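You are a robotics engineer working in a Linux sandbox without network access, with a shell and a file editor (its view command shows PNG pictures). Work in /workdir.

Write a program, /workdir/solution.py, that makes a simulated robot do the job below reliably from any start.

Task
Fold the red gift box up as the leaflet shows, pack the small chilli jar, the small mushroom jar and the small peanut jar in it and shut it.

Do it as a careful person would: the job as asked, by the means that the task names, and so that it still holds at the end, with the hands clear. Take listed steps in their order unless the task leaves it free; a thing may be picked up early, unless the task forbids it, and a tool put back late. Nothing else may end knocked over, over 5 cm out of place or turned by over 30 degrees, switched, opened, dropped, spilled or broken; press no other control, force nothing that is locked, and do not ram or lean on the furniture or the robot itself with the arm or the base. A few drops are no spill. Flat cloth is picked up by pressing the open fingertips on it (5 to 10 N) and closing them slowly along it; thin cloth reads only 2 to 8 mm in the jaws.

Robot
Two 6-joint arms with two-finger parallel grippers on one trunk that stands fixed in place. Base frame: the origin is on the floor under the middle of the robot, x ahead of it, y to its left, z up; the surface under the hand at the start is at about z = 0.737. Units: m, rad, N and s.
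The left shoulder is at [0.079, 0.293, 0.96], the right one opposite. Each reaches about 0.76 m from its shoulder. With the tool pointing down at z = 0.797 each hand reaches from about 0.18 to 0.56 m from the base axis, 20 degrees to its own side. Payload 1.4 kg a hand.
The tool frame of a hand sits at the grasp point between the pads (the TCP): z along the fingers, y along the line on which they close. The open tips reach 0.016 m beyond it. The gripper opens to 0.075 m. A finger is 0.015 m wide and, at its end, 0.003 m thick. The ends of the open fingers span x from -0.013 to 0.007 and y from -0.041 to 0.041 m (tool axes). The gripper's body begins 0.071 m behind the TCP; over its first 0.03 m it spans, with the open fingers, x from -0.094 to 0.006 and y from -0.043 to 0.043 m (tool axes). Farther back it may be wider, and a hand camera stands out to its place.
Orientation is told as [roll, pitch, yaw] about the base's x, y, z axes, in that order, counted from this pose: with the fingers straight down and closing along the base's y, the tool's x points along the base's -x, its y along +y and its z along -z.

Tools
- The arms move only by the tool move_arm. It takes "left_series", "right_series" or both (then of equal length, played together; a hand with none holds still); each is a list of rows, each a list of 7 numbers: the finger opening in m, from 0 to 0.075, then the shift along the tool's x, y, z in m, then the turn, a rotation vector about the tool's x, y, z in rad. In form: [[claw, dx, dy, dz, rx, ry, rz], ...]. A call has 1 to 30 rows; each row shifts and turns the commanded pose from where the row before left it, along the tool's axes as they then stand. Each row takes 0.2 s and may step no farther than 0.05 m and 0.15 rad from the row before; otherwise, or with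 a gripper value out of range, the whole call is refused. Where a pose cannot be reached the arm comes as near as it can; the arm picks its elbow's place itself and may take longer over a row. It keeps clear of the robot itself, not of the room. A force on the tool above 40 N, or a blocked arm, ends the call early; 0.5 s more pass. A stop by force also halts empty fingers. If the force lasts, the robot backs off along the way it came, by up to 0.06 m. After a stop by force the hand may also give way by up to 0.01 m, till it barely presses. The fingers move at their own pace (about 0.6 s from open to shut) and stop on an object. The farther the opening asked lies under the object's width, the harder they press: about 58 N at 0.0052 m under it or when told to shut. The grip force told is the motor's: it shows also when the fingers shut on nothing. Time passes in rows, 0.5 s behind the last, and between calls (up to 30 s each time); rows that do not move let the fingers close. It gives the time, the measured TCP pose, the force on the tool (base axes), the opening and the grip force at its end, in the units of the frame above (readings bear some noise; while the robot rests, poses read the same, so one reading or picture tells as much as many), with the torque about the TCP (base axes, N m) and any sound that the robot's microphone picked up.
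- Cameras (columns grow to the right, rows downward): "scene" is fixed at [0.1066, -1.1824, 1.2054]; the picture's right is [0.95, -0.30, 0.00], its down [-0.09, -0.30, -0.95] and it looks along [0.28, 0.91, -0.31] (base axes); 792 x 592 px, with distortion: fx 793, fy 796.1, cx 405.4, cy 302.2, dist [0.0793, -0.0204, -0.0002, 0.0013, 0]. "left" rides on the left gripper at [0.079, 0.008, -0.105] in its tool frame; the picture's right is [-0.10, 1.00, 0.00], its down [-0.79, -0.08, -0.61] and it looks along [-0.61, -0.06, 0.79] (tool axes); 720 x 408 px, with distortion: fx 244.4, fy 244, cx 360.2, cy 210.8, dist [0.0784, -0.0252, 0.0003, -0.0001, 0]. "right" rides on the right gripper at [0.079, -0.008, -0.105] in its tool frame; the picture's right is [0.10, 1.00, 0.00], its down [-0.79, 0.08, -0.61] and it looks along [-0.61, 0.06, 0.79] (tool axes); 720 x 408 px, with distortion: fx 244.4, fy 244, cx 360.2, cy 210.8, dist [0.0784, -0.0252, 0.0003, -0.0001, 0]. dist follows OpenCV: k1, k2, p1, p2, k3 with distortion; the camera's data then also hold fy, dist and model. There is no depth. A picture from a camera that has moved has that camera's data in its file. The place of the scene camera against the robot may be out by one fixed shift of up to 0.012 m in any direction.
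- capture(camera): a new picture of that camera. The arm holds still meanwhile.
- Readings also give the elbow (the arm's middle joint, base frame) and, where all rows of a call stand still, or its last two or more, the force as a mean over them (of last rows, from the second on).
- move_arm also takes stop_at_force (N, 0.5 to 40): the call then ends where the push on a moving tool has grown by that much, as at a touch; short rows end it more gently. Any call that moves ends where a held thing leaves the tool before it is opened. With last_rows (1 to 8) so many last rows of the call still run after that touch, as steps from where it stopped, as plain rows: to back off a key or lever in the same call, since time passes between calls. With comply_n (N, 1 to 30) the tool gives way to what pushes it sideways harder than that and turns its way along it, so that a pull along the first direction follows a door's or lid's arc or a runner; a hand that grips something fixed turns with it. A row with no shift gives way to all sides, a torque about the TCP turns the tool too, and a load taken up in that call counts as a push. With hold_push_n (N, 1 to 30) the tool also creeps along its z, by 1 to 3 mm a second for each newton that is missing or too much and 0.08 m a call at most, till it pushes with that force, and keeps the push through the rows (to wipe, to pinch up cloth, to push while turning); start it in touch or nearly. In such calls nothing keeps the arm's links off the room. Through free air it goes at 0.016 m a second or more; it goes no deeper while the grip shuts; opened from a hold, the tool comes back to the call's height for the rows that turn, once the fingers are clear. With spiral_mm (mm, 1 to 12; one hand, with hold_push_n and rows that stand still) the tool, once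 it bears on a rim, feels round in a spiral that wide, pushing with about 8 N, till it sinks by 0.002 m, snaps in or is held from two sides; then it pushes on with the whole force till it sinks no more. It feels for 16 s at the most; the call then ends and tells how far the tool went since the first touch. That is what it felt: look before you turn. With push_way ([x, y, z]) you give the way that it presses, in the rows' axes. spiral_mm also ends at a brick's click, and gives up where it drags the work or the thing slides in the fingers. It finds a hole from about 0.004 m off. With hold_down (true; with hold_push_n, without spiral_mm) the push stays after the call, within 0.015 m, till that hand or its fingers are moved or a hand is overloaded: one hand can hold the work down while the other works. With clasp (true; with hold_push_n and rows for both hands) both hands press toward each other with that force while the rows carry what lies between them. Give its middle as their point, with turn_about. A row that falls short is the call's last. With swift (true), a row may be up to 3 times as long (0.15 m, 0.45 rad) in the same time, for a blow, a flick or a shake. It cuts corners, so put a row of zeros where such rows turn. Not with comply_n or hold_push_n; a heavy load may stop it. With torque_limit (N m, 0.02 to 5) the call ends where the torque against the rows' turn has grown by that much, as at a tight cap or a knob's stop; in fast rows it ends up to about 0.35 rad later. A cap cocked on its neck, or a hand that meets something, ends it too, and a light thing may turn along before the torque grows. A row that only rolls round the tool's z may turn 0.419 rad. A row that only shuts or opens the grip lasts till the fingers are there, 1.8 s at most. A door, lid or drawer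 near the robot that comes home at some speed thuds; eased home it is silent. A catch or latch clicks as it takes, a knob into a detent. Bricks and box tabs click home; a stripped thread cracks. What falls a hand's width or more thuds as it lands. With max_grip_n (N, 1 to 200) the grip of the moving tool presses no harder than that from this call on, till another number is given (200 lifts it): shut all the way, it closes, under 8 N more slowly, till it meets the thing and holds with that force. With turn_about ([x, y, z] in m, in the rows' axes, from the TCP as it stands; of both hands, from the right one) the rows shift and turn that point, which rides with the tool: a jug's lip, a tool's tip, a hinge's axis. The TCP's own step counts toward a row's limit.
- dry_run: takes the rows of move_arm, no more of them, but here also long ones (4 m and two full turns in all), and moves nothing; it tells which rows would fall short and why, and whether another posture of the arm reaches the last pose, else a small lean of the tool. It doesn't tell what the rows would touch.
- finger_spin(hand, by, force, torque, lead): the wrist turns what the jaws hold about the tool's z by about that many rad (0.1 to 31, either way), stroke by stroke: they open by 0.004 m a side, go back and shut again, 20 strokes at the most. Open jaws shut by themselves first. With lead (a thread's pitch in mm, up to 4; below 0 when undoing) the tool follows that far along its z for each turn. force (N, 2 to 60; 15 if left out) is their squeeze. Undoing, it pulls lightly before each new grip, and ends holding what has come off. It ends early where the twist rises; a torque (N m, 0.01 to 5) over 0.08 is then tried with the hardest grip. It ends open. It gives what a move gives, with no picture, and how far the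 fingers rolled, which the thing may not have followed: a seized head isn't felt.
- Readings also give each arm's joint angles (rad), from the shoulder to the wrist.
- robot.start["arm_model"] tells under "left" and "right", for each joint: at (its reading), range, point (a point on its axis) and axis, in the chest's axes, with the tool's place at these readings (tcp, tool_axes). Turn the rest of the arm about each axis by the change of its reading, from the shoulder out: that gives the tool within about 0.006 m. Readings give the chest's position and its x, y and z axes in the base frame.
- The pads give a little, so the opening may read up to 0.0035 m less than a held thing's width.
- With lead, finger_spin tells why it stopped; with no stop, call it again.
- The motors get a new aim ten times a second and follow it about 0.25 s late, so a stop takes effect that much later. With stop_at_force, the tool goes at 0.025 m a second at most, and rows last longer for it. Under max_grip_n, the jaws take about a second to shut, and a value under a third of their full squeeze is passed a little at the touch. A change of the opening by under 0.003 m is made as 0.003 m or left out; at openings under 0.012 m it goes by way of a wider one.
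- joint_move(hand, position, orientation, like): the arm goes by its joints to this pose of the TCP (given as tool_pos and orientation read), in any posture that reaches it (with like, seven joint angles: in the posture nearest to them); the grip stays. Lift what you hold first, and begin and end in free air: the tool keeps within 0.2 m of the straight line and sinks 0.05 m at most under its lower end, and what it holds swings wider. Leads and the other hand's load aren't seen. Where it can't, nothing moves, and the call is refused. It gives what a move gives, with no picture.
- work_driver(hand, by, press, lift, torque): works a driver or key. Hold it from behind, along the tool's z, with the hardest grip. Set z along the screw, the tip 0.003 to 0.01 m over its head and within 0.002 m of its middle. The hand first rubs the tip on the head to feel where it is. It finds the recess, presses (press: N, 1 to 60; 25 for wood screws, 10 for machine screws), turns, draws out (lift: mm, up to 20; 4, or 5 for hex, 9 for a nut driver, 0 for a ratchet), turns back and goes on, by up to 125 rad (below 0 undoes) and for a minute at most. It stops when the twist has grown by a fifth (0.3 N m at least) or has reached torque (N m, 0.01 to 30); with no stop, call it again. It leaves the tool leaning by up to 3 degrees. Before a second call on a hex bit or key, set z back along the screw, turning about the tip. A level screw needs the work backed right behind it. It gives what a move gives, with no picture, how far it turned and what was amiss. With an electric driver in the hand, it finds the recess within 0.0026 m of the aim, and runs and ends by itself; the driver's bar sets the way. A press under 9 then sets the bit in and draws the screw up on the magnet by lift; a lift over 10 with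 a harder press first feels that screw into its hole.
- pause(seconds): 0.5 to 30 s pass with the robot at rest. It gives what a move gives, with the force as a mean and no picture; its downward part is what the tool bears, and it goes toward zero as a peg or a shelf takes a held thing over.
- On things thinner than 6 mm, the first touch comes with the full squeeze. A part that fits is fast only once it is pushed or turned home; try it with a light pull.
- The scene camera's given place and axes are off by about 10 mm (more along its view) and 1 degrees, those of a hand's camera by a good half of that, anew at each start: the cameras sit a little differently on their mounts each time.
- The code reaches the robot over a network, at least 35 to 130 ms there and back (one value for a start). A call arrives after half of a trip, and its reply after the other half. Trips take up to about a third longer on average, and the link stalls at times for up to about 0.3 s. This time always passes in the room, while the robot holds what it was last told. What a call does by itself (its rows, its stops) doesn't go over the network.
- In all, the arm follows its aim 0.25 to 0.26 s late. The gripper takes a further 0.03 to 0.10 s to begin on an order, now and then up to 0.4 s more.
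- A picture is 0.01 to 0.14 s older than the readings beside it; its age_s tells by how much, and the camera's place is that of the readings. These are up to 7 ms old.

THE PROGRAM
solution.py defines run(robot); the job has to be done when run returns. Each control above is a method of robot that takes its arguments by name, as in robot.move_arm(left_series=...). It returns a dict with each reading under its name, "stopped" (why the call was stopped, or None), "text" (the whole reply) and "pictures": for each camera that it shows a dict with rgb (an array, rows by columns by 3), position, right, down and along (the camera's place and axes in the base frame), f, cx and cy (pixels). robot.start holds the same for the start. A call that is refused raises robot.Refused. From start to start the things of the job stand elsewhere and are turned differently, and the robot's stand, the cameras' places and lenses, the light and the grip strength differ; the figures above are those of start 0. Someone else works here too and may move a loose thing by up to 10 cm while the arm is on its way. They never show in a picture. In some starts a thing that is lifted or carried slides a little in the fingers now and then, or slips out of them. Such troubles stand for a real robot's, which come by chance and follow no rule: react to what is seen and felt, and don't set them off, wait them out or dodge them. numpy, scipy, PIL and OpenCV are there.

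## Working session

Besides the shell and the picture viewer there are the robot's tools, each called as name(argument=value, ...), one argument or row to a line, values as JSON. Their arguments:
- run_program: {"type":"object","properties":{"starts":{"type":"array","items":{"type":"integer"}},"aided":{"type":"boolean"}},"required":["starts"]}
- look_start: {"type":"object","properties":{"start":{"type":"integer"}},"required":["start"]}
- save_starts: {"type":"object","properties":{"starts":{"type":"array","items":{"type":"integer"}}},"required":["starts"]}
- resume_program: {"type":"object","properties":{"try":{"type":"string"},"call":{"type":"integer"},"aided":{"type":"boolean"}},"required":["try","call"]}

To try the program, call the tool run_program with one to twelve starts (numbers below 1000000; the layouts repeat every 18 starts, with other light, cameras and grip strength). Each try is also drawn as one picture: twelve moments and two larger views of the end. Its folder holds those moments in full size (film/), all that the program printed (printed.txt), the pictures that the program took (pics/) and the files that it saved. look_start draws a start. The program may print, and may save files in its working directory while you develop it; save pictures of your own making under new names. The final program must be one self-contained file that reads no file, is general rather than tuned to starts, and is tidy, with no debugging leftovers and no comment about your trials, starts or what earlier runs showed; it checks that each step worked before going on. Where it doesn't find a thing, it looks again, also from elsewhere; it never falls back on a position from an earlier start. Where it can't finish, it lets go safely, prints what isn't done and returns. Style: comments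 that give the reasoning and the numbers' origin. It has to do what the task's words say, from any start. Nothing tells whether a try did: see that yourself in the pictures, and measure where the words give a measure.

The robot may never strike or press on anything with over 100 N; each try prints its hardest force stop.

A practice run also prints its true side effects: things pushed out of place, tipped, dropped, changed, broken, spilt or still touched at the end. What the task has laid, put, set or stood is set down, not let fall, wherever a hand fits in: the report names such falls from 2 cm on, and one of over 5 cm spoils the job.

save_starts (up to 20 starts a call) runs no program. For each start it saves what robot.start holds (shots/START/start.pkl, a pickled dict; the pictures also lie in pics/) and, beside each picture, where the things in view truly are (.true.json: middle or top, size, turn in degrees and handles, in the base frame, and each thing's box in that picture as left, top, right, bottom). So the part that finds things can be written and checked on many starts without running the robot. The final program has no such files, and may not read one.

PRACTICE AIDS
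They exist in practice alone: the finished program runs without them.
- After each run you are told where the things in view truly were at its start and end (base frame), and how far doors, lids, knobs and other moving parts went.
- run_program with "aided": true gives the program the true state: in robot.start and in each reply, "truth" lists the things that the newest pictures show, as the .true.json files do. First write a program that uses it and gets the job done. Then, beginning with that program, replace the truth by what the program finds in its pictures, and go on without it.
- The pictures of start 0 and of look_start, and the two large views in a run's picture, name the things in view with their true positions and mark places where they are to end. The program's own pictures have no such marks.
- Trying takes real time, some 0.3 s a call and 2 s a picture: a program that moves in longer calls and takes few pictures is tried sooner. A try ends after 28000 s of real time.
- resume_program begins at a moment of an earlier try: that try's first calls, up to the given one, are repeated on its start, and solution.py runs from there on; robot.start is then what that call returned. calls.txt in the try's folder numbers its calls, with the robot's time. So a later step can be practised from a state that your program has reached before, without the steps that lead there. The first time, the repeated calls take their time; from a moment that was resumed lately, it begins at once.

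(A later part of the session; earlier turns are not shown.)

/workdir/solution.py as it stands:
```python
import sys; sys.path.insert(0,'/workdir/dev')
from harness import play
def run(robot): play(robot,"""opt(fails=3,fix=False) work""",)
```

```bash
cd /workdir; ls; wc -l src/*.py; cat go.sh; cat dev/lg.sh
```

```text
chk.sh
dev
go.sh
old
out
pics
runs
shots
solution.py
src
start0
   59 src/a_base.py
  304 src/b_arm.py
  157 src/c_box.py
  181 src/d_see.py
  217 src/d_track.py
  160 src/e_bench.py
  222 src/e_steps.py
  151 src/f_jars.py
  361 src/g_tray.py
 1812 total
#!/bin/bash
# go.sh "steps" [state]
cat > /workdir/solution.py <<F
import sys; sys.path.insert(0,'/workdir/dev')
from harness import play
def run(robot): play(robot,"""$1""",${2:+"'$2'"})
F
#!/bin/bash
# lg.sh RUN from to [exclude-regex]
awk -v a=$2 -v b=$3 '{n=$1+0; if(n>0) c=n; if(c>=a&&c<=b) print}' /workdir/runs/$1*/log.txt | grep -Ev "${4:-^$}" | cut -c1-${5:-150}
```

```bash
cd /workdir; cat src/g_tray.py
```

```text
from f_jars import *
# ------------------------------------------------------------------------------------------
# Folding the tray. A crease that was bent to a degrees springs back to 0.57 (a - 14), so each
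# panel is bent well past where it is to stay.
# ------------------------------------------------------------------------------------------


# Where the box's middle is put. At LID_X the hand that bends the lid keeps clear of the leaflet on
# one side and of the robot's stand on the other; at TRAY_X the hands get at all four walls.
LID_X, TRAY_X = 316, 385


def sprung_back(degrees):
    return 0.57 * (degrees - 14)


class Folder(Packer):
    def pry(self, arm, name, spot, angle):
        """Bends a panel up from the table far enough that it keeps a gap for a finger.

        No finger gets under flat card. But a pad that is pressed against the cut edge, toward the
        crease, takes it along by friction, as long as it moves slowly."""
        box, panel, mirror = self.box, PANELS[name], arm.side > 0
        length = vec(*spot, 0) @ panel.way - panel.crease
        expected = swapped({name: sprung_back(min(angle, 50))}, mirror)

        def at(degrees, out=0, up=0, push=0, down=0):
            way = panel.way * cos(degrees) + Z * sin(degrees)
            lift = (Z * cos(degrees) - panel.way * sin(degrees)) * panel.moment / length + 1.5 * Z
            return box.aim(foot + (length + out) * way + up * Z, hand(0, 9, -2.5), 60, finger(-1, 60),
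                           lift * min(1, degrees / 12),
                           -push * way - down * Z if push or down else None, mirror, {name: degrees})

        def gapes():
            return swapped(box.angles, mirror)[name] > 0.6 * sprung_back(min(angle, 50))

        for push in (5, 6, 7.5):
            if gapes():
                return
            foot = vec(*spot, 0) - length * panel.way
            self.fly({arm: at(0, 7, 35)})
            self.move({arm: at(0, 6, 5)})
            self.settle(arm)
            self.move({arm: at(0, 5.5, 0, down=3)})
            self.note('down')
            arm.trim = np.zeros(6)
            self.move({arm: at(0, -2, push=push, down=3)}, wait=1)
            self.note('push')
            foot += box.own(arm.where()) * (1, -arm.side, 1) - vec(*spot, 0)
            for part in (np.arange(0, 8, 1.0), np.arange(8, 20, 2.0), np.linspace(20, angle, 6)):
                self.move({arm: [at(degrees, push=push) for degrees in part]}, step=3.5)
                self.note('pry %d' % part[-1])
            self.move({arm: [at(angle / 2, push=push / 2), replace(at(angle / 2, 12), load=np.zeros(3)),
                             replace(at(angle / 2, 25, 40), load=np.zeros(3))]})
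            self.rest(arm)
            self.track(expected, arm)
        if not gapes():
            raise Failed('a panel does not come up from the table')

    def lift_by_ear(self, end, stages):
        """The right hand pries up an ear, pinches it and swings its wall up by it through the
        `stages`, pairs of the wall's and the ear's angles. The table takes the reaction."""
        box, arm, way = self.box, self.right, 1 if end == 'back' else -1
        wall, ear = end + ' wall', f'right {end} ear'

        def at(*angles, back=0, grip=0):
            folds = dict(zip((wall, ear), angles))
            own, shift = box.folded(ear, folds)
            return box.aim(own @ vec(96 * way, -131, 1.5) + shift,
                           own @ hand(0, 90, 0, way * (20 - back / 4)), grip, TIP + back * Z, folds=folds)
        if box.angles[ear] < 15 and box.angles[wall] < 10:
            self.bear_on({self.left: box.aim((25 * way, 55, CARD), hand(0, -40, -90), 65)}, 30, 30)
            self.pry(arm, ear, (82 * way, -157.8), 60)
        now = box.angles[wall], max(box.angles[ear], 36)
        clear = at(now[0], now[1] + 3, back=50, grip=30)
        self.fly({arm: clear.moved(30 * Z)})
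        self.follow({arm: [clear, at(*now, back=34, grip=30), at(*now, back=1, grip=30)]})
        self.pinch(arm)
        if self.left.aim.press is not None:
            self.let_up(self.left)
        self.rest(self.left)
        for angles in stages:
            self.follow({arm: [at(max(angles[0], now[0]), angles[1])]})
            self.note('lift %d' % angles[0])
        self.settle(arm)
        self.note('lifted')
        return at

    def raise_back(self):
        """Lifts the back wall with the lid, and draws the blank to where it is bent further."""
        box, arm = self.box, self.right
        self.slide(self.flat_x, (20, -135), 20)
        at = self.lift_by_ear('back', ((10, 45), (34, 50), (55, 52), (76, 52)))
        arm.trim = np.zeros(6)
        self.move({arm: at(34, 34)}, 12)
        box.origin[:2] = LID_X, 0
        self.follow({arm: [at(34, 34)]}, 2, 8)
        self.move({arm: at(32, 32)})
        self.move({arm: at(32, 32, grip=30)}, wait=2)
        self.move({arm: at(32, 32, back=60, grip=30)})
        self.rest()
        self.track({'back wall': 32, 'right back ear': 26})

    def flip_back(self):
        """Bends the back wall well over by the lid's wing. The left hand holds the blank by its
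        side wall, since the lid sweeps over all the rest."""
        box, arm = self.box, self.right
        self.slide(LID_X, within=12)
        self.bear_on({self.left: box.aim((0, 200, CARD), hand(0, -35, -90), OPEN)}, 28, 30)

        def at(wall, back=0, grip=0, load=0.0):
            # The wing is tilted, no more than it springs back from, to keep the wrist up.
            folds = {'back wall': wall, 'lid': 4 * load,
                     'right lid wing': np.interp(wall, (35, 90, 125), (15, 0, -6)) + back / 10}
            own, shift = box.folded('right lid wing', folds)
            return box.aim(own @ vec(180, -114, 1.5) + shift, own @ hand(0, 90, 0, 14), grip,
                           TIP + back * Z, load * own[:, 2], folds=folds)
        now = box.angles['back wall']
        self.fly({arm: at(now, 65, 50).moved(30 * Z)})
        self.follow({arm: [at(now, 50, 50), at(now, 0, 50)]})
        self.pinch(arm)
        for wall in (70, 100, 126):
            self.follow({arm: [at(wall, load=1.7)]})
            self.note('back %d' % wall)
        self.settle(arm, within=2)
        self.note('set')
        arm.trim = np.zeros(6)
        self.move({arm: [at(105, load=1), at(85, load=0.5), at(64)]}, 20)
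        self.move({arm: at(64, 0, 40)}, wait=2)
        self.move({arm: at(64, 65, 40)})
        self.let_up(self.left, height=30)
        self.rest()
        self.track({'back wall': 62, 'right back ear': 20})

    def raise_front(self):
        """The right hand lifts the front wall by its ear; the left takes it over and bends it."""
        self.slide(420, within=12)
        self.lift_by_ear('front', ((10, 45), (34, 48), (58, 48)))
        self.box.angles['right front ear'] = 48
        self.track({'front wall': 58}, self.left)
        self.flip_front()

    def flip_front(self):
        """Pinches the front wall, draws the box nearer by it and bends it to its stop."""
        box, arm = self.box, self.left

        def at(wall, back=0, grip=0):
            own, shift = box.folded('front wall', {'front wall': wall})
            return box.aim(own @ vec(-103, -88, 1.5) + shift, own @ hand(0, 90, 180, -36), grip,
                           TIP + back * Z, mirror=True, folds={'front wall': wall})
        now = max(box.angles['front wall'], 55)
        self.hop({arm: at(now, 70, 40)})
        self.follow({arm: [at(now, 35, 40), at(now, 0, 40)]})
        self.pinch(arm)
        if self.right.grip == 0:
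            self.move({self.right: replace(self.right.aim, grip=30)}, wait=2)
            self.move({self.right: self.right.aim.backed(38, folds={})})
            self.note('alone')
            self.rest(self.right)
        box.origin[:2], box.yaw = (TRAY_X, 0), 0.0
        for wall in (80, 100, 120, 137):
            self.follow({arm: [at(wall)]})
            self.note('front %d' % wall)
        self.settle(arm)
        self.note('set')
        arm.trim = np.zeros(6)
        self.follow({arm: [at(105), at(70)]})
        self.settle(arm)
        self.move({arm: at(70, 0, 30)}, wait=2)
        self.move({arm: [at(70, 70, 30), at(70, 70, 30).moved(30 * Z)]})
        self.rest()
        self.track({'front wall': 70, 'right front ear': 8})

    def fold_ears(self, arm):
        """Sweeps one side's ears round till they lie flat on their walls."""
        box, mirror = self.box, arm.side > 0
        self.slide(TRAY_X, within=25)
        hold = box.aim((0, 165, CARD), hand(0, -35, -90), OPEN, mirror=mirror)
        self.hop({self.other(arm): hold.backed(30)})
        self.bear_on({self.other(arm): hold}, 28, 30)

        def at(end, ear, gap=0, out=44):
            # The wall yields to the finger: inward at first, outward at last.
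            give = 0 if gap > 5 else np.interp(ear, (90, 150), (8, -6))
            folds = {f'right {end} ear': ear, end + ' wall': box.angles[end + ' wall'] + give}
            poses = (((60, 60, 51, 48), (22, 22, 78, 95), (0, -33, -42, -45)) if end == 'back' else
                     ((51, 51, 51, 45), (90, 90, 90, 90), (0, 0, 0, 10)))
            axes = hand(0, *(np.interp(ear, (0, 90, 125, 175), values) for values in poses))
            return against(box, f'right {end} ear', (87 if end == 'back' else -87, -99.8 - out), folds,
                           axes, gap=gap, load=0 if gap else 1.4, mirror=mirror)
        for end in ('front', 'back'):
            now = box.angles[f'{arm.name} {end} ear']
            if now > EAR_IN:
                continue
            self.hop({arm: at(end, now, 22, 72)}, 100)
            self.move({arm: at(end, now, 22)})
            for ear in (30, 60, 90, 120, 150, 176):
                if ear > now:
                    self.follow({arm: [at(end, ear)]}, 3)
                    self.note('ear %d' % ear)
            arm.trim = np.zeros(6)
            self.move({arm: [at(end, 150, 1), at(end, 120, 1), at(end, 95, 3), at(end, 78, 15)]}, 20)
        self.move({arm: arm.aim.backed(60)})
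        self.let_up(self.other(arm), height=40)
        self.rest()
        self.track({f'{arm.name} {end} ear': 89 for end in ('front', 'back')})

    def draw_back(self):
        """The right hand pinches the back ear and stands the back wall up by it."""
        box, arm = self.box, self.right

        def at(wall, back=0, grip=0):
            folds = {'back wall': wall, 'right back ear': 90}
            own, shift = box.folded('right back ear', folds)
            return box.aim(own @ vec(100, -130, 1.5) + shift, hand(wall - 40), grip, TIP + back * Z,
                           folds=folds)
        now = box.angles['back wall']
        self.hop({arm: at(now, 45, 35)})
        self.follow({arm: [at(now, 20, 35), at(now, 0, 35)]})
        self.settle(arm)
        self.pinch(arm)
        self.follow({arm: [at((now + 87) / 2), at(87)]})
        self.settle(arm)
        self.note('drawn')
        self.track({'back wall': 87}, self.left)

    def draw_front(self):
        """The left hand's body drags the front wall up by its ear; its fingers then clamp both
        ears of that side, which holds both walls and, pressed down, the box."""
        box, arm = self.box, self.left

        def at(wall, up=0, press=None):
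            folds = {'front wall': wall, 'right front ear': 90}
            own, shift = box.folded('right front ear', folds)
            return box.aim(own @ vec(-123.2, -120, 1.5) + shift + up * Z, hand(50), 30, PALM,
                           press=press, mirror=True, folds=folds)
        now = box.angles['front wall']
        self.hop({arm: at(now, 65)}, 150)
        self.follow({arm: [at(now, 30), at(now, 6), at(now, -1)]})
        self.move({arm: [at(now, press=-force * Z) for force in (2, 4, 10)]})
        self.note('drawn')
        self.follow({arm: [at(wall, press=-10 * Z) for wall in (80, 97)]}, 1.5)
        self.note('drawn')
        # The wall stops at 92 degrees, where it would jam the inner wall; 88 is right.
        stop = replace(self.slack(arm), press=-6 * Z)
        self.move({arm: stop})
        self.note('eased')
        self.follow({arm: [stop.moved(-back * box.axes[:, 0]) for back in (3.5, 7)]}, 2.5)
        self.settle(arm, most=2.5, tries=2)
        self.note('backed')
        self.pinch(arm)
        self.move({self.right: replace(self.right.aim, grip=35)}, wait=2)
        self.move({arm: replace(self.slack(arm), press=-18 * Z),
                   self.right: self.right.aim.backed(55, folds={})})
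        self.rest(self.right)
        self.track({'front wall': 87, 'back wall': 87}, self.right)

    def raise_side(self, arm):
        box, mirror = self.box, arm.side > 0
        self.pry(arm, 'right wall top', (-38, -242.5), 68)

        def at(outer, top, out, lean, grip=0):
            folds = {'right outer wall': outer, 'right wall top': top, 'right inner wall': 8}
            return against(box, 'right inner wall', (5, -175.1 - out), folds,
                           about(X, lean) @ hand(outer * 0.4), grip, 1, 0, 1.3, mirror)
        low = box.aim((5, -250, 6), hand(0, 52), mirror=mirror)
        self.fly({arm: low.moved(50 * Z)})
        self.move({arm: low})
        for aim in (at(0, 0, 42, 52), at(15, 24, 44, 50), at(40, 25, 46, 42), at(65, 25, 46, 30, 50),
                    at(86, 27, 46, 22, 55)):
            self.follow({arm: [aim]}, 3)
            self.note('raise')

    def roll_side(self, arm):
        """One finger rolls the inner wall over the ears while the other backs the outer wall.
        Toward the end the hand leans inward, so that the inner finger rises as it closes and
        keeps the tabs from jamming on the floor."""
        box = self.box

        def at(top, inner, lean, load, out=50):
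            folds = {'right outer wall': 90, 'right wall top': top, 'right inner wall': inner}
            own, shift = box.folded('right inner wall', folds)
            _, y, z = own @ vec(0, -175.1 - out, 0) + shift - (0, -104.8, 67)
            grip = min(y / cos(lean) if lean > 0 else y * cos(lean) + z * sin(lean), 58)
            return against(box, 'right inner wall', (5, -175.1 - out), folds, about(X, lean) @ hand(35),
                           max(grip, 55 * (inner < 15)), 1, 0, load, arm.side > 0)
        for aim in (at(60, 10, 20, 2, 48), at(88, 12, 18, 2, 48), at(92, 35, 8, 1), at(94, 52, -6, 0),
                    at(94, 64, -14, 0)):
            self.follow({arm: [aim]}, 2)
            self.note('roll %.1f %.1f' % (aim.grip, arm.width))
        self.move({arm: [at(90, 73, -14, 1), at(85, 82, -14, 1), at(80, 90, -14, 1), at(76, 98, -13, 1),
                         at(74, 102, -11, 1), at(72, 106, -9, 0)]}, 4, wait=1)
        self.note('roll %.1f' % arm.width)

    def seat_side(self, arm):
        """A light grip keeps the tabs over their slots till the hand's body bears on the wall."""
        arm.trim = np.zeros(6)
        self.move({arm: self.box.aim((-35, -99.8, 74), hand(43), 0, PALM, mirror=arm.side > 0)}, 4,
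                  wait=4, max_grip_n=6)
        self.note('seat shut %.1f' % arm.width)
        for force in (22, 27, 27):
            self.press_home(arm, force)
            if 'click' in self.heard:
                return
        raise Failed(f'the tabs of the {arm.name} wall did not click home')

    def press_home(self, arm, force):
        """The fingers open for a moment, or their friction would take up the push."""
        def at(push, grip=0):
            return self.box.aim((-35, -99.8, 65), hand(47), grip, PALM, press=-push * Z, mirror=arm.side > 0)
        self.move({arm: [at(12), at(12), at(force)]}, wait=1)
        self.note('seat %.1f' % arm.width)
        self.move({arm: at(force, 14)}, wait=3, max_grip_n=200)
        self.note('seat open')
        self.move({arm: at(15)}, wait=2)

    def fold_side(self, arm):
        """Folds one side wall while the other hand holds; then this hand holds and that one rests."""
        box, other = self.box, self.other(arm)
        self.raise_side(arm)
        self.heard = ''
        self.roll_side(arm)
        self.seat_side(arm)
        for part in ('outer wall', 'wall top', 'inner wall', 'front ear', 'back ear'):
            box.angles[f'{arm.name} {part}'] = 90.0
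            box.locked.add(f'{arm.name} {part}')
        if f'{other.name} outer wall' in box.locked:
            self.press_home(other, 24)  # only now are the ears low enough for its last 1 mm
        self.unclamp(other)
        self.track({}, other)

    def clamp_side(self, arm):
        """Takes hold of a side wall that is already folded."""
        hold = self.box.aim((-35, -99.8, 72), hand(47), 30, PALM, mirror=arm.side > 0)
        self.hop({arm: hold.moved(vec(-35, 0, 70))}, 150)
        self.follow({arm: [hold.moved(vec(-15, 0, 30)), hold]})
        self.press_home(arm, 15)

    def unclamp(self, arm):
        self.move({arm: self.slack(arm)})
        self.move({arm: replace(arm.aim, grip=30)}, wait=2)
        self.move({arm: arm.aim.moved(vec(-35, 0, 70))})
        self.rest(arm)

    def right_side(self):
        self.slide(TRAY_X, within=14)
        self.draw_back()
        self.draw_front()
        self.fold_side(self.right)

    def left_side(self):
        if self.right.aim.press is None:
            self.clamp_side(self.right)
        self.fold_side(self.left)
        self.unclamp(self.left)
        self.box.angles.update({'front wall': 89.0, 'back wall': 89.0})
        self.box.locked |= {'front wall', 'back wall'}
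        self.track()


EAR_IN = 76
```

```bash
cd /workdir; cat src/a_base.py src/b_arm.py
```

```text
"""Folds the red gift box as its leaflet shows, packs the three jars and shuts the lid.

Lengths are in mm, forces in N and the angles of creases and of the hand in degrees; only the
calls to the robot use m and rad.
"""
from collections import Counter
from copy import deepcopy
from dataclasses import dataclass, field, replace
from functools import cached_property, partial
from itertools import product

import cv2
import numpy as np
from scipy.ndimage import map_coordinates
from scipy.optimize import least_squares
from scipy.spatial.transform import Rotation

X, Y, Z = np.eye(3)
MIRROR = np.diag([1.0, -1.0, 1.0])
DOWN = np.diag([-1.0, 1.0, -1.0])  # the tool's axes at roll = pitch = yaw = 0
TABLE_GUESS = 740.0  # the table lies within about 10 mm of this; the cameras give the rest


class Failed(Exception):
    """A step could not be done; the text says which."""


def vec(*values):
    return np.array(values, float)


def unit(v):
    return v / np.maximum(np.linalg.norm(v, axis=-1, keepdims=True), 1e-9)


def turn(rotation_vector):
    return cv2.Rodrigues(np.asarray(rotation_vector, float))[0]


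def turn_vector(matrix):
    return Rotation.from_matrix(matrix).as_rotvec()


def about(axis, degrees):
    return turn(axis * np.radians(degrees))


def sin(degrees):
    return np.sin(np.radians(degrees))


def cos(degrees):
    return np.cos(np.radians(degrees))


def hand(ahead=0.0, left=0.0, spin=0.0, yaw=0.0):
    """Tool axes: the hand is spun about its fingers, these are swung from straight down toward
    +y (left) and then toward +x (ahead), and the whole is turned about the vertical."""
    return about(Z, yaw) @ about(Y, -ahead) @ about(X, left) @ about(Z, spin) @ DOWN
from a_base import *
# ------------------------------------------------------------------------------------------
# The arms
# ------------------------------------------------------------------------------------------

OPEN = 75.0
TIP = vec(1, 0, 16)  # the middle of the shut fingers' ends, in the tool frame
PALM = vec(6, 0, -63)  # the edge of the gripper's body between the fingers, on the camera's side
CAMERA, WRIST = vec(88, 0, -117), vec(-45, 0, -190)
STAND_EDGE = 150, 895  # x and z of the upper front edge of the plate that carries the arms
JOINTS = [0, 1, 3, 4, 5, 6]  # of the seven angles that are told, the third never moves
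# Measured by pressing on the table and comparing the joints' aims, readings and torques.
GIVE = vec(10, 5, 12, 12, 14, 10) / 100  # the links yield this much more than the motors read
STIFFNESS = vec(80, 80, 80, 10, 10, 10) * 1e3 / (1 + GIVE)  # N mm / rad
FRICTION = vec(300, 800, 500, 200, 100, 60)  # N mm
# The elbow and the wrist sag under the hand's weight by this many rad per mm that the hand
# stands out from them; the motors' readings do not show it, the hand's camera does.
SAG = vec(0, 0.7, 2.2, 7.0, 0, 0) * 1e-5
# How far an arm may differ from its readings at a start (one standard deviation): joint zeros,
# then shift and turn of the arm's foot, then shift and turn of the camera on its mount.
ERROR_SIZES = np.r_[[0.015] * 3, [0.05] * 3, [8] * 3, [0.008] * 3, [5] * 3, [0.01] * 3]


@dataclass
class Aim:
    """Where a point of the tool is to be, and with what force it is to bear on the work."""
    at: np.ndarray
    axes: np.ndarray
    grip: float = 0.0
    point: np.ndarray = field(default_factory=lambda: TIP)
    load: np.ndarray = field(default_factory=lambda: np.zeros(3))  # expected; the place counts
    press: np.ndarray = None  # kept; along it the tool goes wherever the work lets it
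    folds: dict = field(default_factory=dict)  # the angles to which it bends creases

    def moved(self, shift, **changes):
        return replace(self, at=self.at + shift, **changes)

    def backed(self, distance, **changes):
        """Drawn back along the fingers."""
        return self.moved(-distance * self.axes[:, 2], **changes)

    def world(self, points):
        return self.at + (np.asarray(points) - self.point) @ self.axes.T


class Arm:
    """One arm's geometry, its errors as the cameras found them, and what it was last told."""

    def __init__(self, start, name):
        self.name = name
        self.side = 1 if name == 'left' else -1
        model = start['arm_model'][name]
        chest, origin = np.array(start['chest axes']).T, np.array(start['chest position'])
        self.zero = np.array(model['at'])[JOINTS]
        self.limits = np.array(model['range'])[JOINTS].T
        self.points = (np.array(model['point'])[JOINTS] @ chest.T + origin) * 1e3
        self.axes = unit(np.array(model['axis'])[JOINTS] @ chest.T)
        self.tcp = (chest @ model['tcp'] + origin) * 1e3
        self.tool = Rotation.from_matrix(chest @ np.array(model['tool_axes']).T).as_matrix()
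        self.errors = np.zeros(len(ERROR_SIZES))
        self.told = self.zero
        self.read(start)
        self.grip = self.width
        self.forget_aim()
        place, axes = self.chain(self.q)[:2]
        centre, view = camera_of(start['pictures'][name])
        self.mount = axes.T @ (centre - place), axes.T @ view

    def read(self, reply):
        """Takes the joint angles from the tool's pose, which is told with more digits."""
        place = np.array(reply[self.name + '_tool_pos']) * 1e3
        axes = Rotation.from_euler('xyz', reply[self.name + '_orientation']).as_matrix() @ DOWN
        seed = np.array(reply[self.name + '_joint angles'])[JOINTS]
        self.motors = self.invert(self.chain, place, axes, seed, margin=-0.2)[0]
        self.q = self.motors - GIVE * (self.told - self.motors)
        self.width = reply[self.name + '_gripper_width'] * 1e3

    def forget_aim(self):
        self.told = self.goal = self.q = self.motors
        self.trim = np.zeros(6)
        place, axes = self.pose(self.q)[:2]
        self.aim = Aim(place + axes @ TIP, axes, self.grip)

    def chain(self, q):
        """The tool's place and axes and the joints' points and axes, as the robot reckons."""
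        axes, shift = np.eye(3), np.zeros(3)
        points, lines = np.empty((2, 6, 3))
        for i in range(6):
            points[i], lines[i] = axes @ self.points[i] + shift, axes @ self.axes[i]
            axes = axes @ turn(self.axes[i] * (q[i] - self.zero[i]))
            shift = points[i] - axes @ self.points[i]
        return axes @ self.tcp + shift, axes @ self.tool, points, lines

    def pose(self, q, errors=None):
        """The same as chain, but where the tool truly is at these readings."""
        errors = self.errors if errors is None else errors
        place, axes, points, lines = self.chain(q)
        lever = place + axes @ vec(-40, 0, -90) - points  # to the middle of the hand
        sag = SAG * (lines[:, 1] * lever[:, 0] - lines[:, 0] * lever[:, 1])
        place, axes, points, lines = self.chain(q + errors[:6] + sag)
        tilt, foot = turn(errors[9:12]), self.points[0]
        return (foot + errors[6:9] + tilt @ (place - foot), tilt @ axes,
                points + errors[6:9], lines)

    def invert(self, forward, place, axes, q, margin=0.02):
        """Joint angles for a pose, and by how many mm they miss it (1 rad counts as 200 mm)."""
        for _ in range(40):
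            now, now_axes, points, lines = forward(q)
            miss = np.r_[place - now, 200 * turn_vector(axes @ now_axes.T)]
            if np.linalg.norm(miss) < 0.05:
                break
            jacobian = np.vstack([np.cross(lines, now - points).T, 200 * lines.T])
            step = jacobian.T @ np.linalg.solve(jacobian @ jacobian.T + 10 * np.eye(6), miss)
            step *= min(1, 0.4 / np.abs(step).max())
            q = np.clip(q + step, self.limits[0] + margin, self.limits[1] - margin)
        return q, np.linalg.norm(miss)

    def solve(self, aim, seed=None):
        seed = self.zero if seed is None else seed
        return self.invert(self.pose, aim.at - aim.axes @ aim.point, aim.axes, seed)

    def reaches(self, *aims):
        """Whether it can take these poses, with its camera and wrist clear of its own stand."""
        for aim in aims:
            for (x, _, z), radius in zip(aim.world([CAMERA, WRIST]), (20, 45)):
                if np.hypot(max(x - STAND_EDGE[0], 0), max(z - STAND_EDGE[1], 0)) < radius + 25:
                    return False
            q, miss = self.solve(aim)
            if miss > 1 or np.any(np.abs(q - self.limits) < 0.07):
                return False
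        return True

    def where(self, point=None):
        place, axes = self.pose(self.q)[:2]
        return place + axes @ (self.aim.point if point is None else point)

    def levers(self, q, point):
        """Each joint's torque for each newton along x, y and z at a point of the tool."""
        place, axes, points, lines = self.pose(q)
        return np.cross(lines, place + axes @ point - points)

    def force_of(self, stretch):
        """The force at the aimed point that best explains a stretch of the soft joints."""
        levers = self.levers(self.q, self.aim.point) / FRICTION[:, None]
        return np.linalg.lstsq(levers, stretch * STIFFNESS / FRICTION, rcond=None)[0]

    def force(self):
        """What the tool now exerts, to within the joints' friction: 1 N across, 3 N upright."""
        return self.force_of(self.told - self.q)

    def stretch(self, force):
        return self.levers(self.goal, self.aim.point) @ force / STIFFNESS

    def plan(self, aim, step, straight):
        """Joint aims, one for each row, from the last aim to this one.

        The wrist gives way by 7 mm for each newton, so the joints are aimed beyond their goal
        by as much as the force will push them back."""
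        first, before, lead = self.goal, self.aim, self.told - self.goal
        goal, miss = self.solve(aim, first if straight else None)
        if miss > 12:
            raise Failed(f'the {self.name} hand does not reach {np.round(aim.at)}')
        self.goal, self.aim = goal, aim
        new_lead = self.trim + self.stretch(aim.load + (0 if aim.press is None else aim.press))
        origin = before.at + before.axes @ (aim.point - before.point)
        swing = turn_vector(aim.axes @ before.axes.T)
        count = int(max(np.linalg.norm(aim.at - origin) / step,
                        np.abs(goal + new_lead - self.told).max() / 0.12)) + 1
        path, q = [], first
        for share in np.arange(1, count) / count:
            if straight:
                q = self.solve(replace(aim, at=origin + share * (aim.at - origin),
                                       axes=turn(share * swing) @ before.axes), q)[0]
            else:
                q = first + share * (goal - first)
            path.append(q + lead + share * (new_lead - lead))
        path = np.clip(path + [goal + new_lead], self.limits[0] + 0.01, self.limits[1] - 0.01)
        self.told = path[-1]
        return [(q, aim.grip) for q in path]

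    def learn(self, most):
        """Adds what the arm fell short by to its later aims, up to a force of `most`."""
        goal, aim = self.goal, self.aim
        if aim.press is not None:
            way = unit(aim.press)
            goal = self.solve(aim.moved(way * (way @ (self.where() - aim.at))), goal)[0]
        self.trim = self.trim + 0.8 * (goal - self.q)
        if aim.press is not None:
            self.trim -= self.stretch(way * (way @ self.force_of(self.trim)))
        self.trim *= min(1, most / (np.linalg.norm(self.force_of(self.trim)) + 1e-9))
        self.trim = np.clip(self.trim, -0.25, 0.25)

    def miss(self):
        off = self.where() - self.aim.at
        if self.aim.press is not None:
            off -= unit(self.aim.press) * (unit(self.aim.press) @ off)
        return np.linalg.norm(off)


def camera_of(picture):
    axes = np.array([picture['right'], picture['down'], picture['along']]).T
    return np.array(picture['position']) * 1e3, Rotation.from_matrix(axes).as_matrix()


def rows_along(paths, wait):
    """The rows of move_arm that lead each arm along its list of (joint aims, opening)."""
    rows = {arm: [] for arm in paths}
    for i in range(1, max(map(len, paths.values())) + wait):
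        legs = {}
        for arm, path in paths.items():
            (q0, _), (q1, grip) = path[min(i - 1, len(path) - 1)], path[min(i, len(path) - 1)]
            (p0, axes0), (p1, axes1) = arm.chain(q0)[:2], arm.chain(q1)[:2]
            legs[arm] = grip, axes0.T @ (p1 - p0), turn_vector(axes0.T @ axes1)
        # A row may step 50 mm and 0.15 rad.
        parts = int(max(max(np.linalg.norm(shift) / 49, np.linalg.norm(swing) / 0.148)
                        for _, shift, swing in legs.values())) + 1
        for arm, (grip, shift, swing) in legs.items():
            for k in range(parts):
                own = turn(swing * k / parts).T @ shift / parts
                rows[arm].append(np.r_[grip / 1e3, own / 1e3, swing / parts].tolist())
    return rows


class Rig:
    """Moves the two arms."""

    def __init__(self, robot):
        self.robot = robot
        self.left, self.right = self.arms = [Arm(robot.start, name) for name in ('left', 'right')]
        self.heard = ''
        self.worked = set()  # the creases that a hand has been at

    def move(self, aims, step=30.0, straight=True, wait=0, **options):
        """Takes each arm in `aims` through its aim or list of aims, `step` mm to the row."""
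        paths = {arm: [(arm.told, arm.grip)] for arm in aims}
        before = {arm: (arm.told, arm.goal, arm.aim) for arm in aims}
        try:
            for arm, wanted in aims.items():
                for aim in wanted if isinstance(wanted, list) else [wanted]:
                    paths[arm] += arm.plan(aim, step, straight)
                    self.worked |= set(aim.folds)
        except Failed:
            for arm in aims:
                arm.told, arm.goal, arm.aim = before[arm]
            raise
        carrying = any(arm.width > 35 and arm.grip == arm.aim.grip == 0 for arm in aims)
        if not self.play(rows_along(paths, wait), options):
            if carrying:
                raise Failed('a jar slipped out of the fingers')
            # Card that gives way between the fingers ends a call; the move goes on from there.
            self.aim_anew()
            self.play(rows_along({arm: [(arm.told, arm.aim.grip)] for arm in aims}, 3 + wait), {})

    def aim_anew(self):
        """A stop makes the robot forget both hands' aims, from which all rows count. This tells
        it them again, outright."""
        for arm in self.arms:
            place, axes = arm.chain(arm.told)[:2]
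            reply = self.robot.joint_move(
                hand=arm.name, position=(place / 1e3).tolist(), like=np.insert(arm.told, 2, 0).tolist(),
                orientation=Rotation.from_matrix(axes @ DOWN).as_euler('xyz').tolist())
            arm.read(reply)

    def play(self, rows, options):
        """Returns False if the call ended because something left the fingers."""
        for first in range(0, len(next(iter(rows.values()))), 30):
            series = {arm.name + '_series': own[first:first + 30] for arm, own in rows.items()}
            reply = self.robot.move_arm(**series, **options)
            for arm in self.arms:
                arm.read(reply)
            for arm in rows:
                arm.grip = series[arm.name + '_series'][-1][0] * 1e3
            lines = reply['text'].split('\n')
            self.heard += ' '.join(line for line in lines if 'sound' in line or 'heard' in line)
            why = reply['stopped'] or ' '.join(line for line in lines if 'out of reach' in line)
            if 'left the tool' in why:
                return False
            if why:
                raise Failed('a move ended early: ' + why)
        return True

    def settle(self, *arms, within=1.0, most=6.0, tries=4):
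        """Corrects the arms till they are at their aims; returns the largest miss that is left."""
        for _ in range(tries):
            off = [arm for arm in arms if arm.miss() > within]
            if not off:
                break
            for arm in off:
                arm.learn(most)
            self.move({arm: arm.aim for arm in off})
        return max(arm.miss() for arm in arms)

    def follow(self, paths, most=6.0, step=12.0):
        """Leads the arms from aim to aim, and makes up at each for what the last fell short."""
        for aims in zip(*paths.values()):
            self.move(dict(zip(paths, aims)), step)
            for arm in paths:
                arm.learn(most)

    def fly(self, aims, straight=False):
        """A quick move through free air, where earlier corrections no longer apply."""
        for arm in aims:
            arm.trim = np.zeros(6)
        self.move(aims, 45.0, straight)
```

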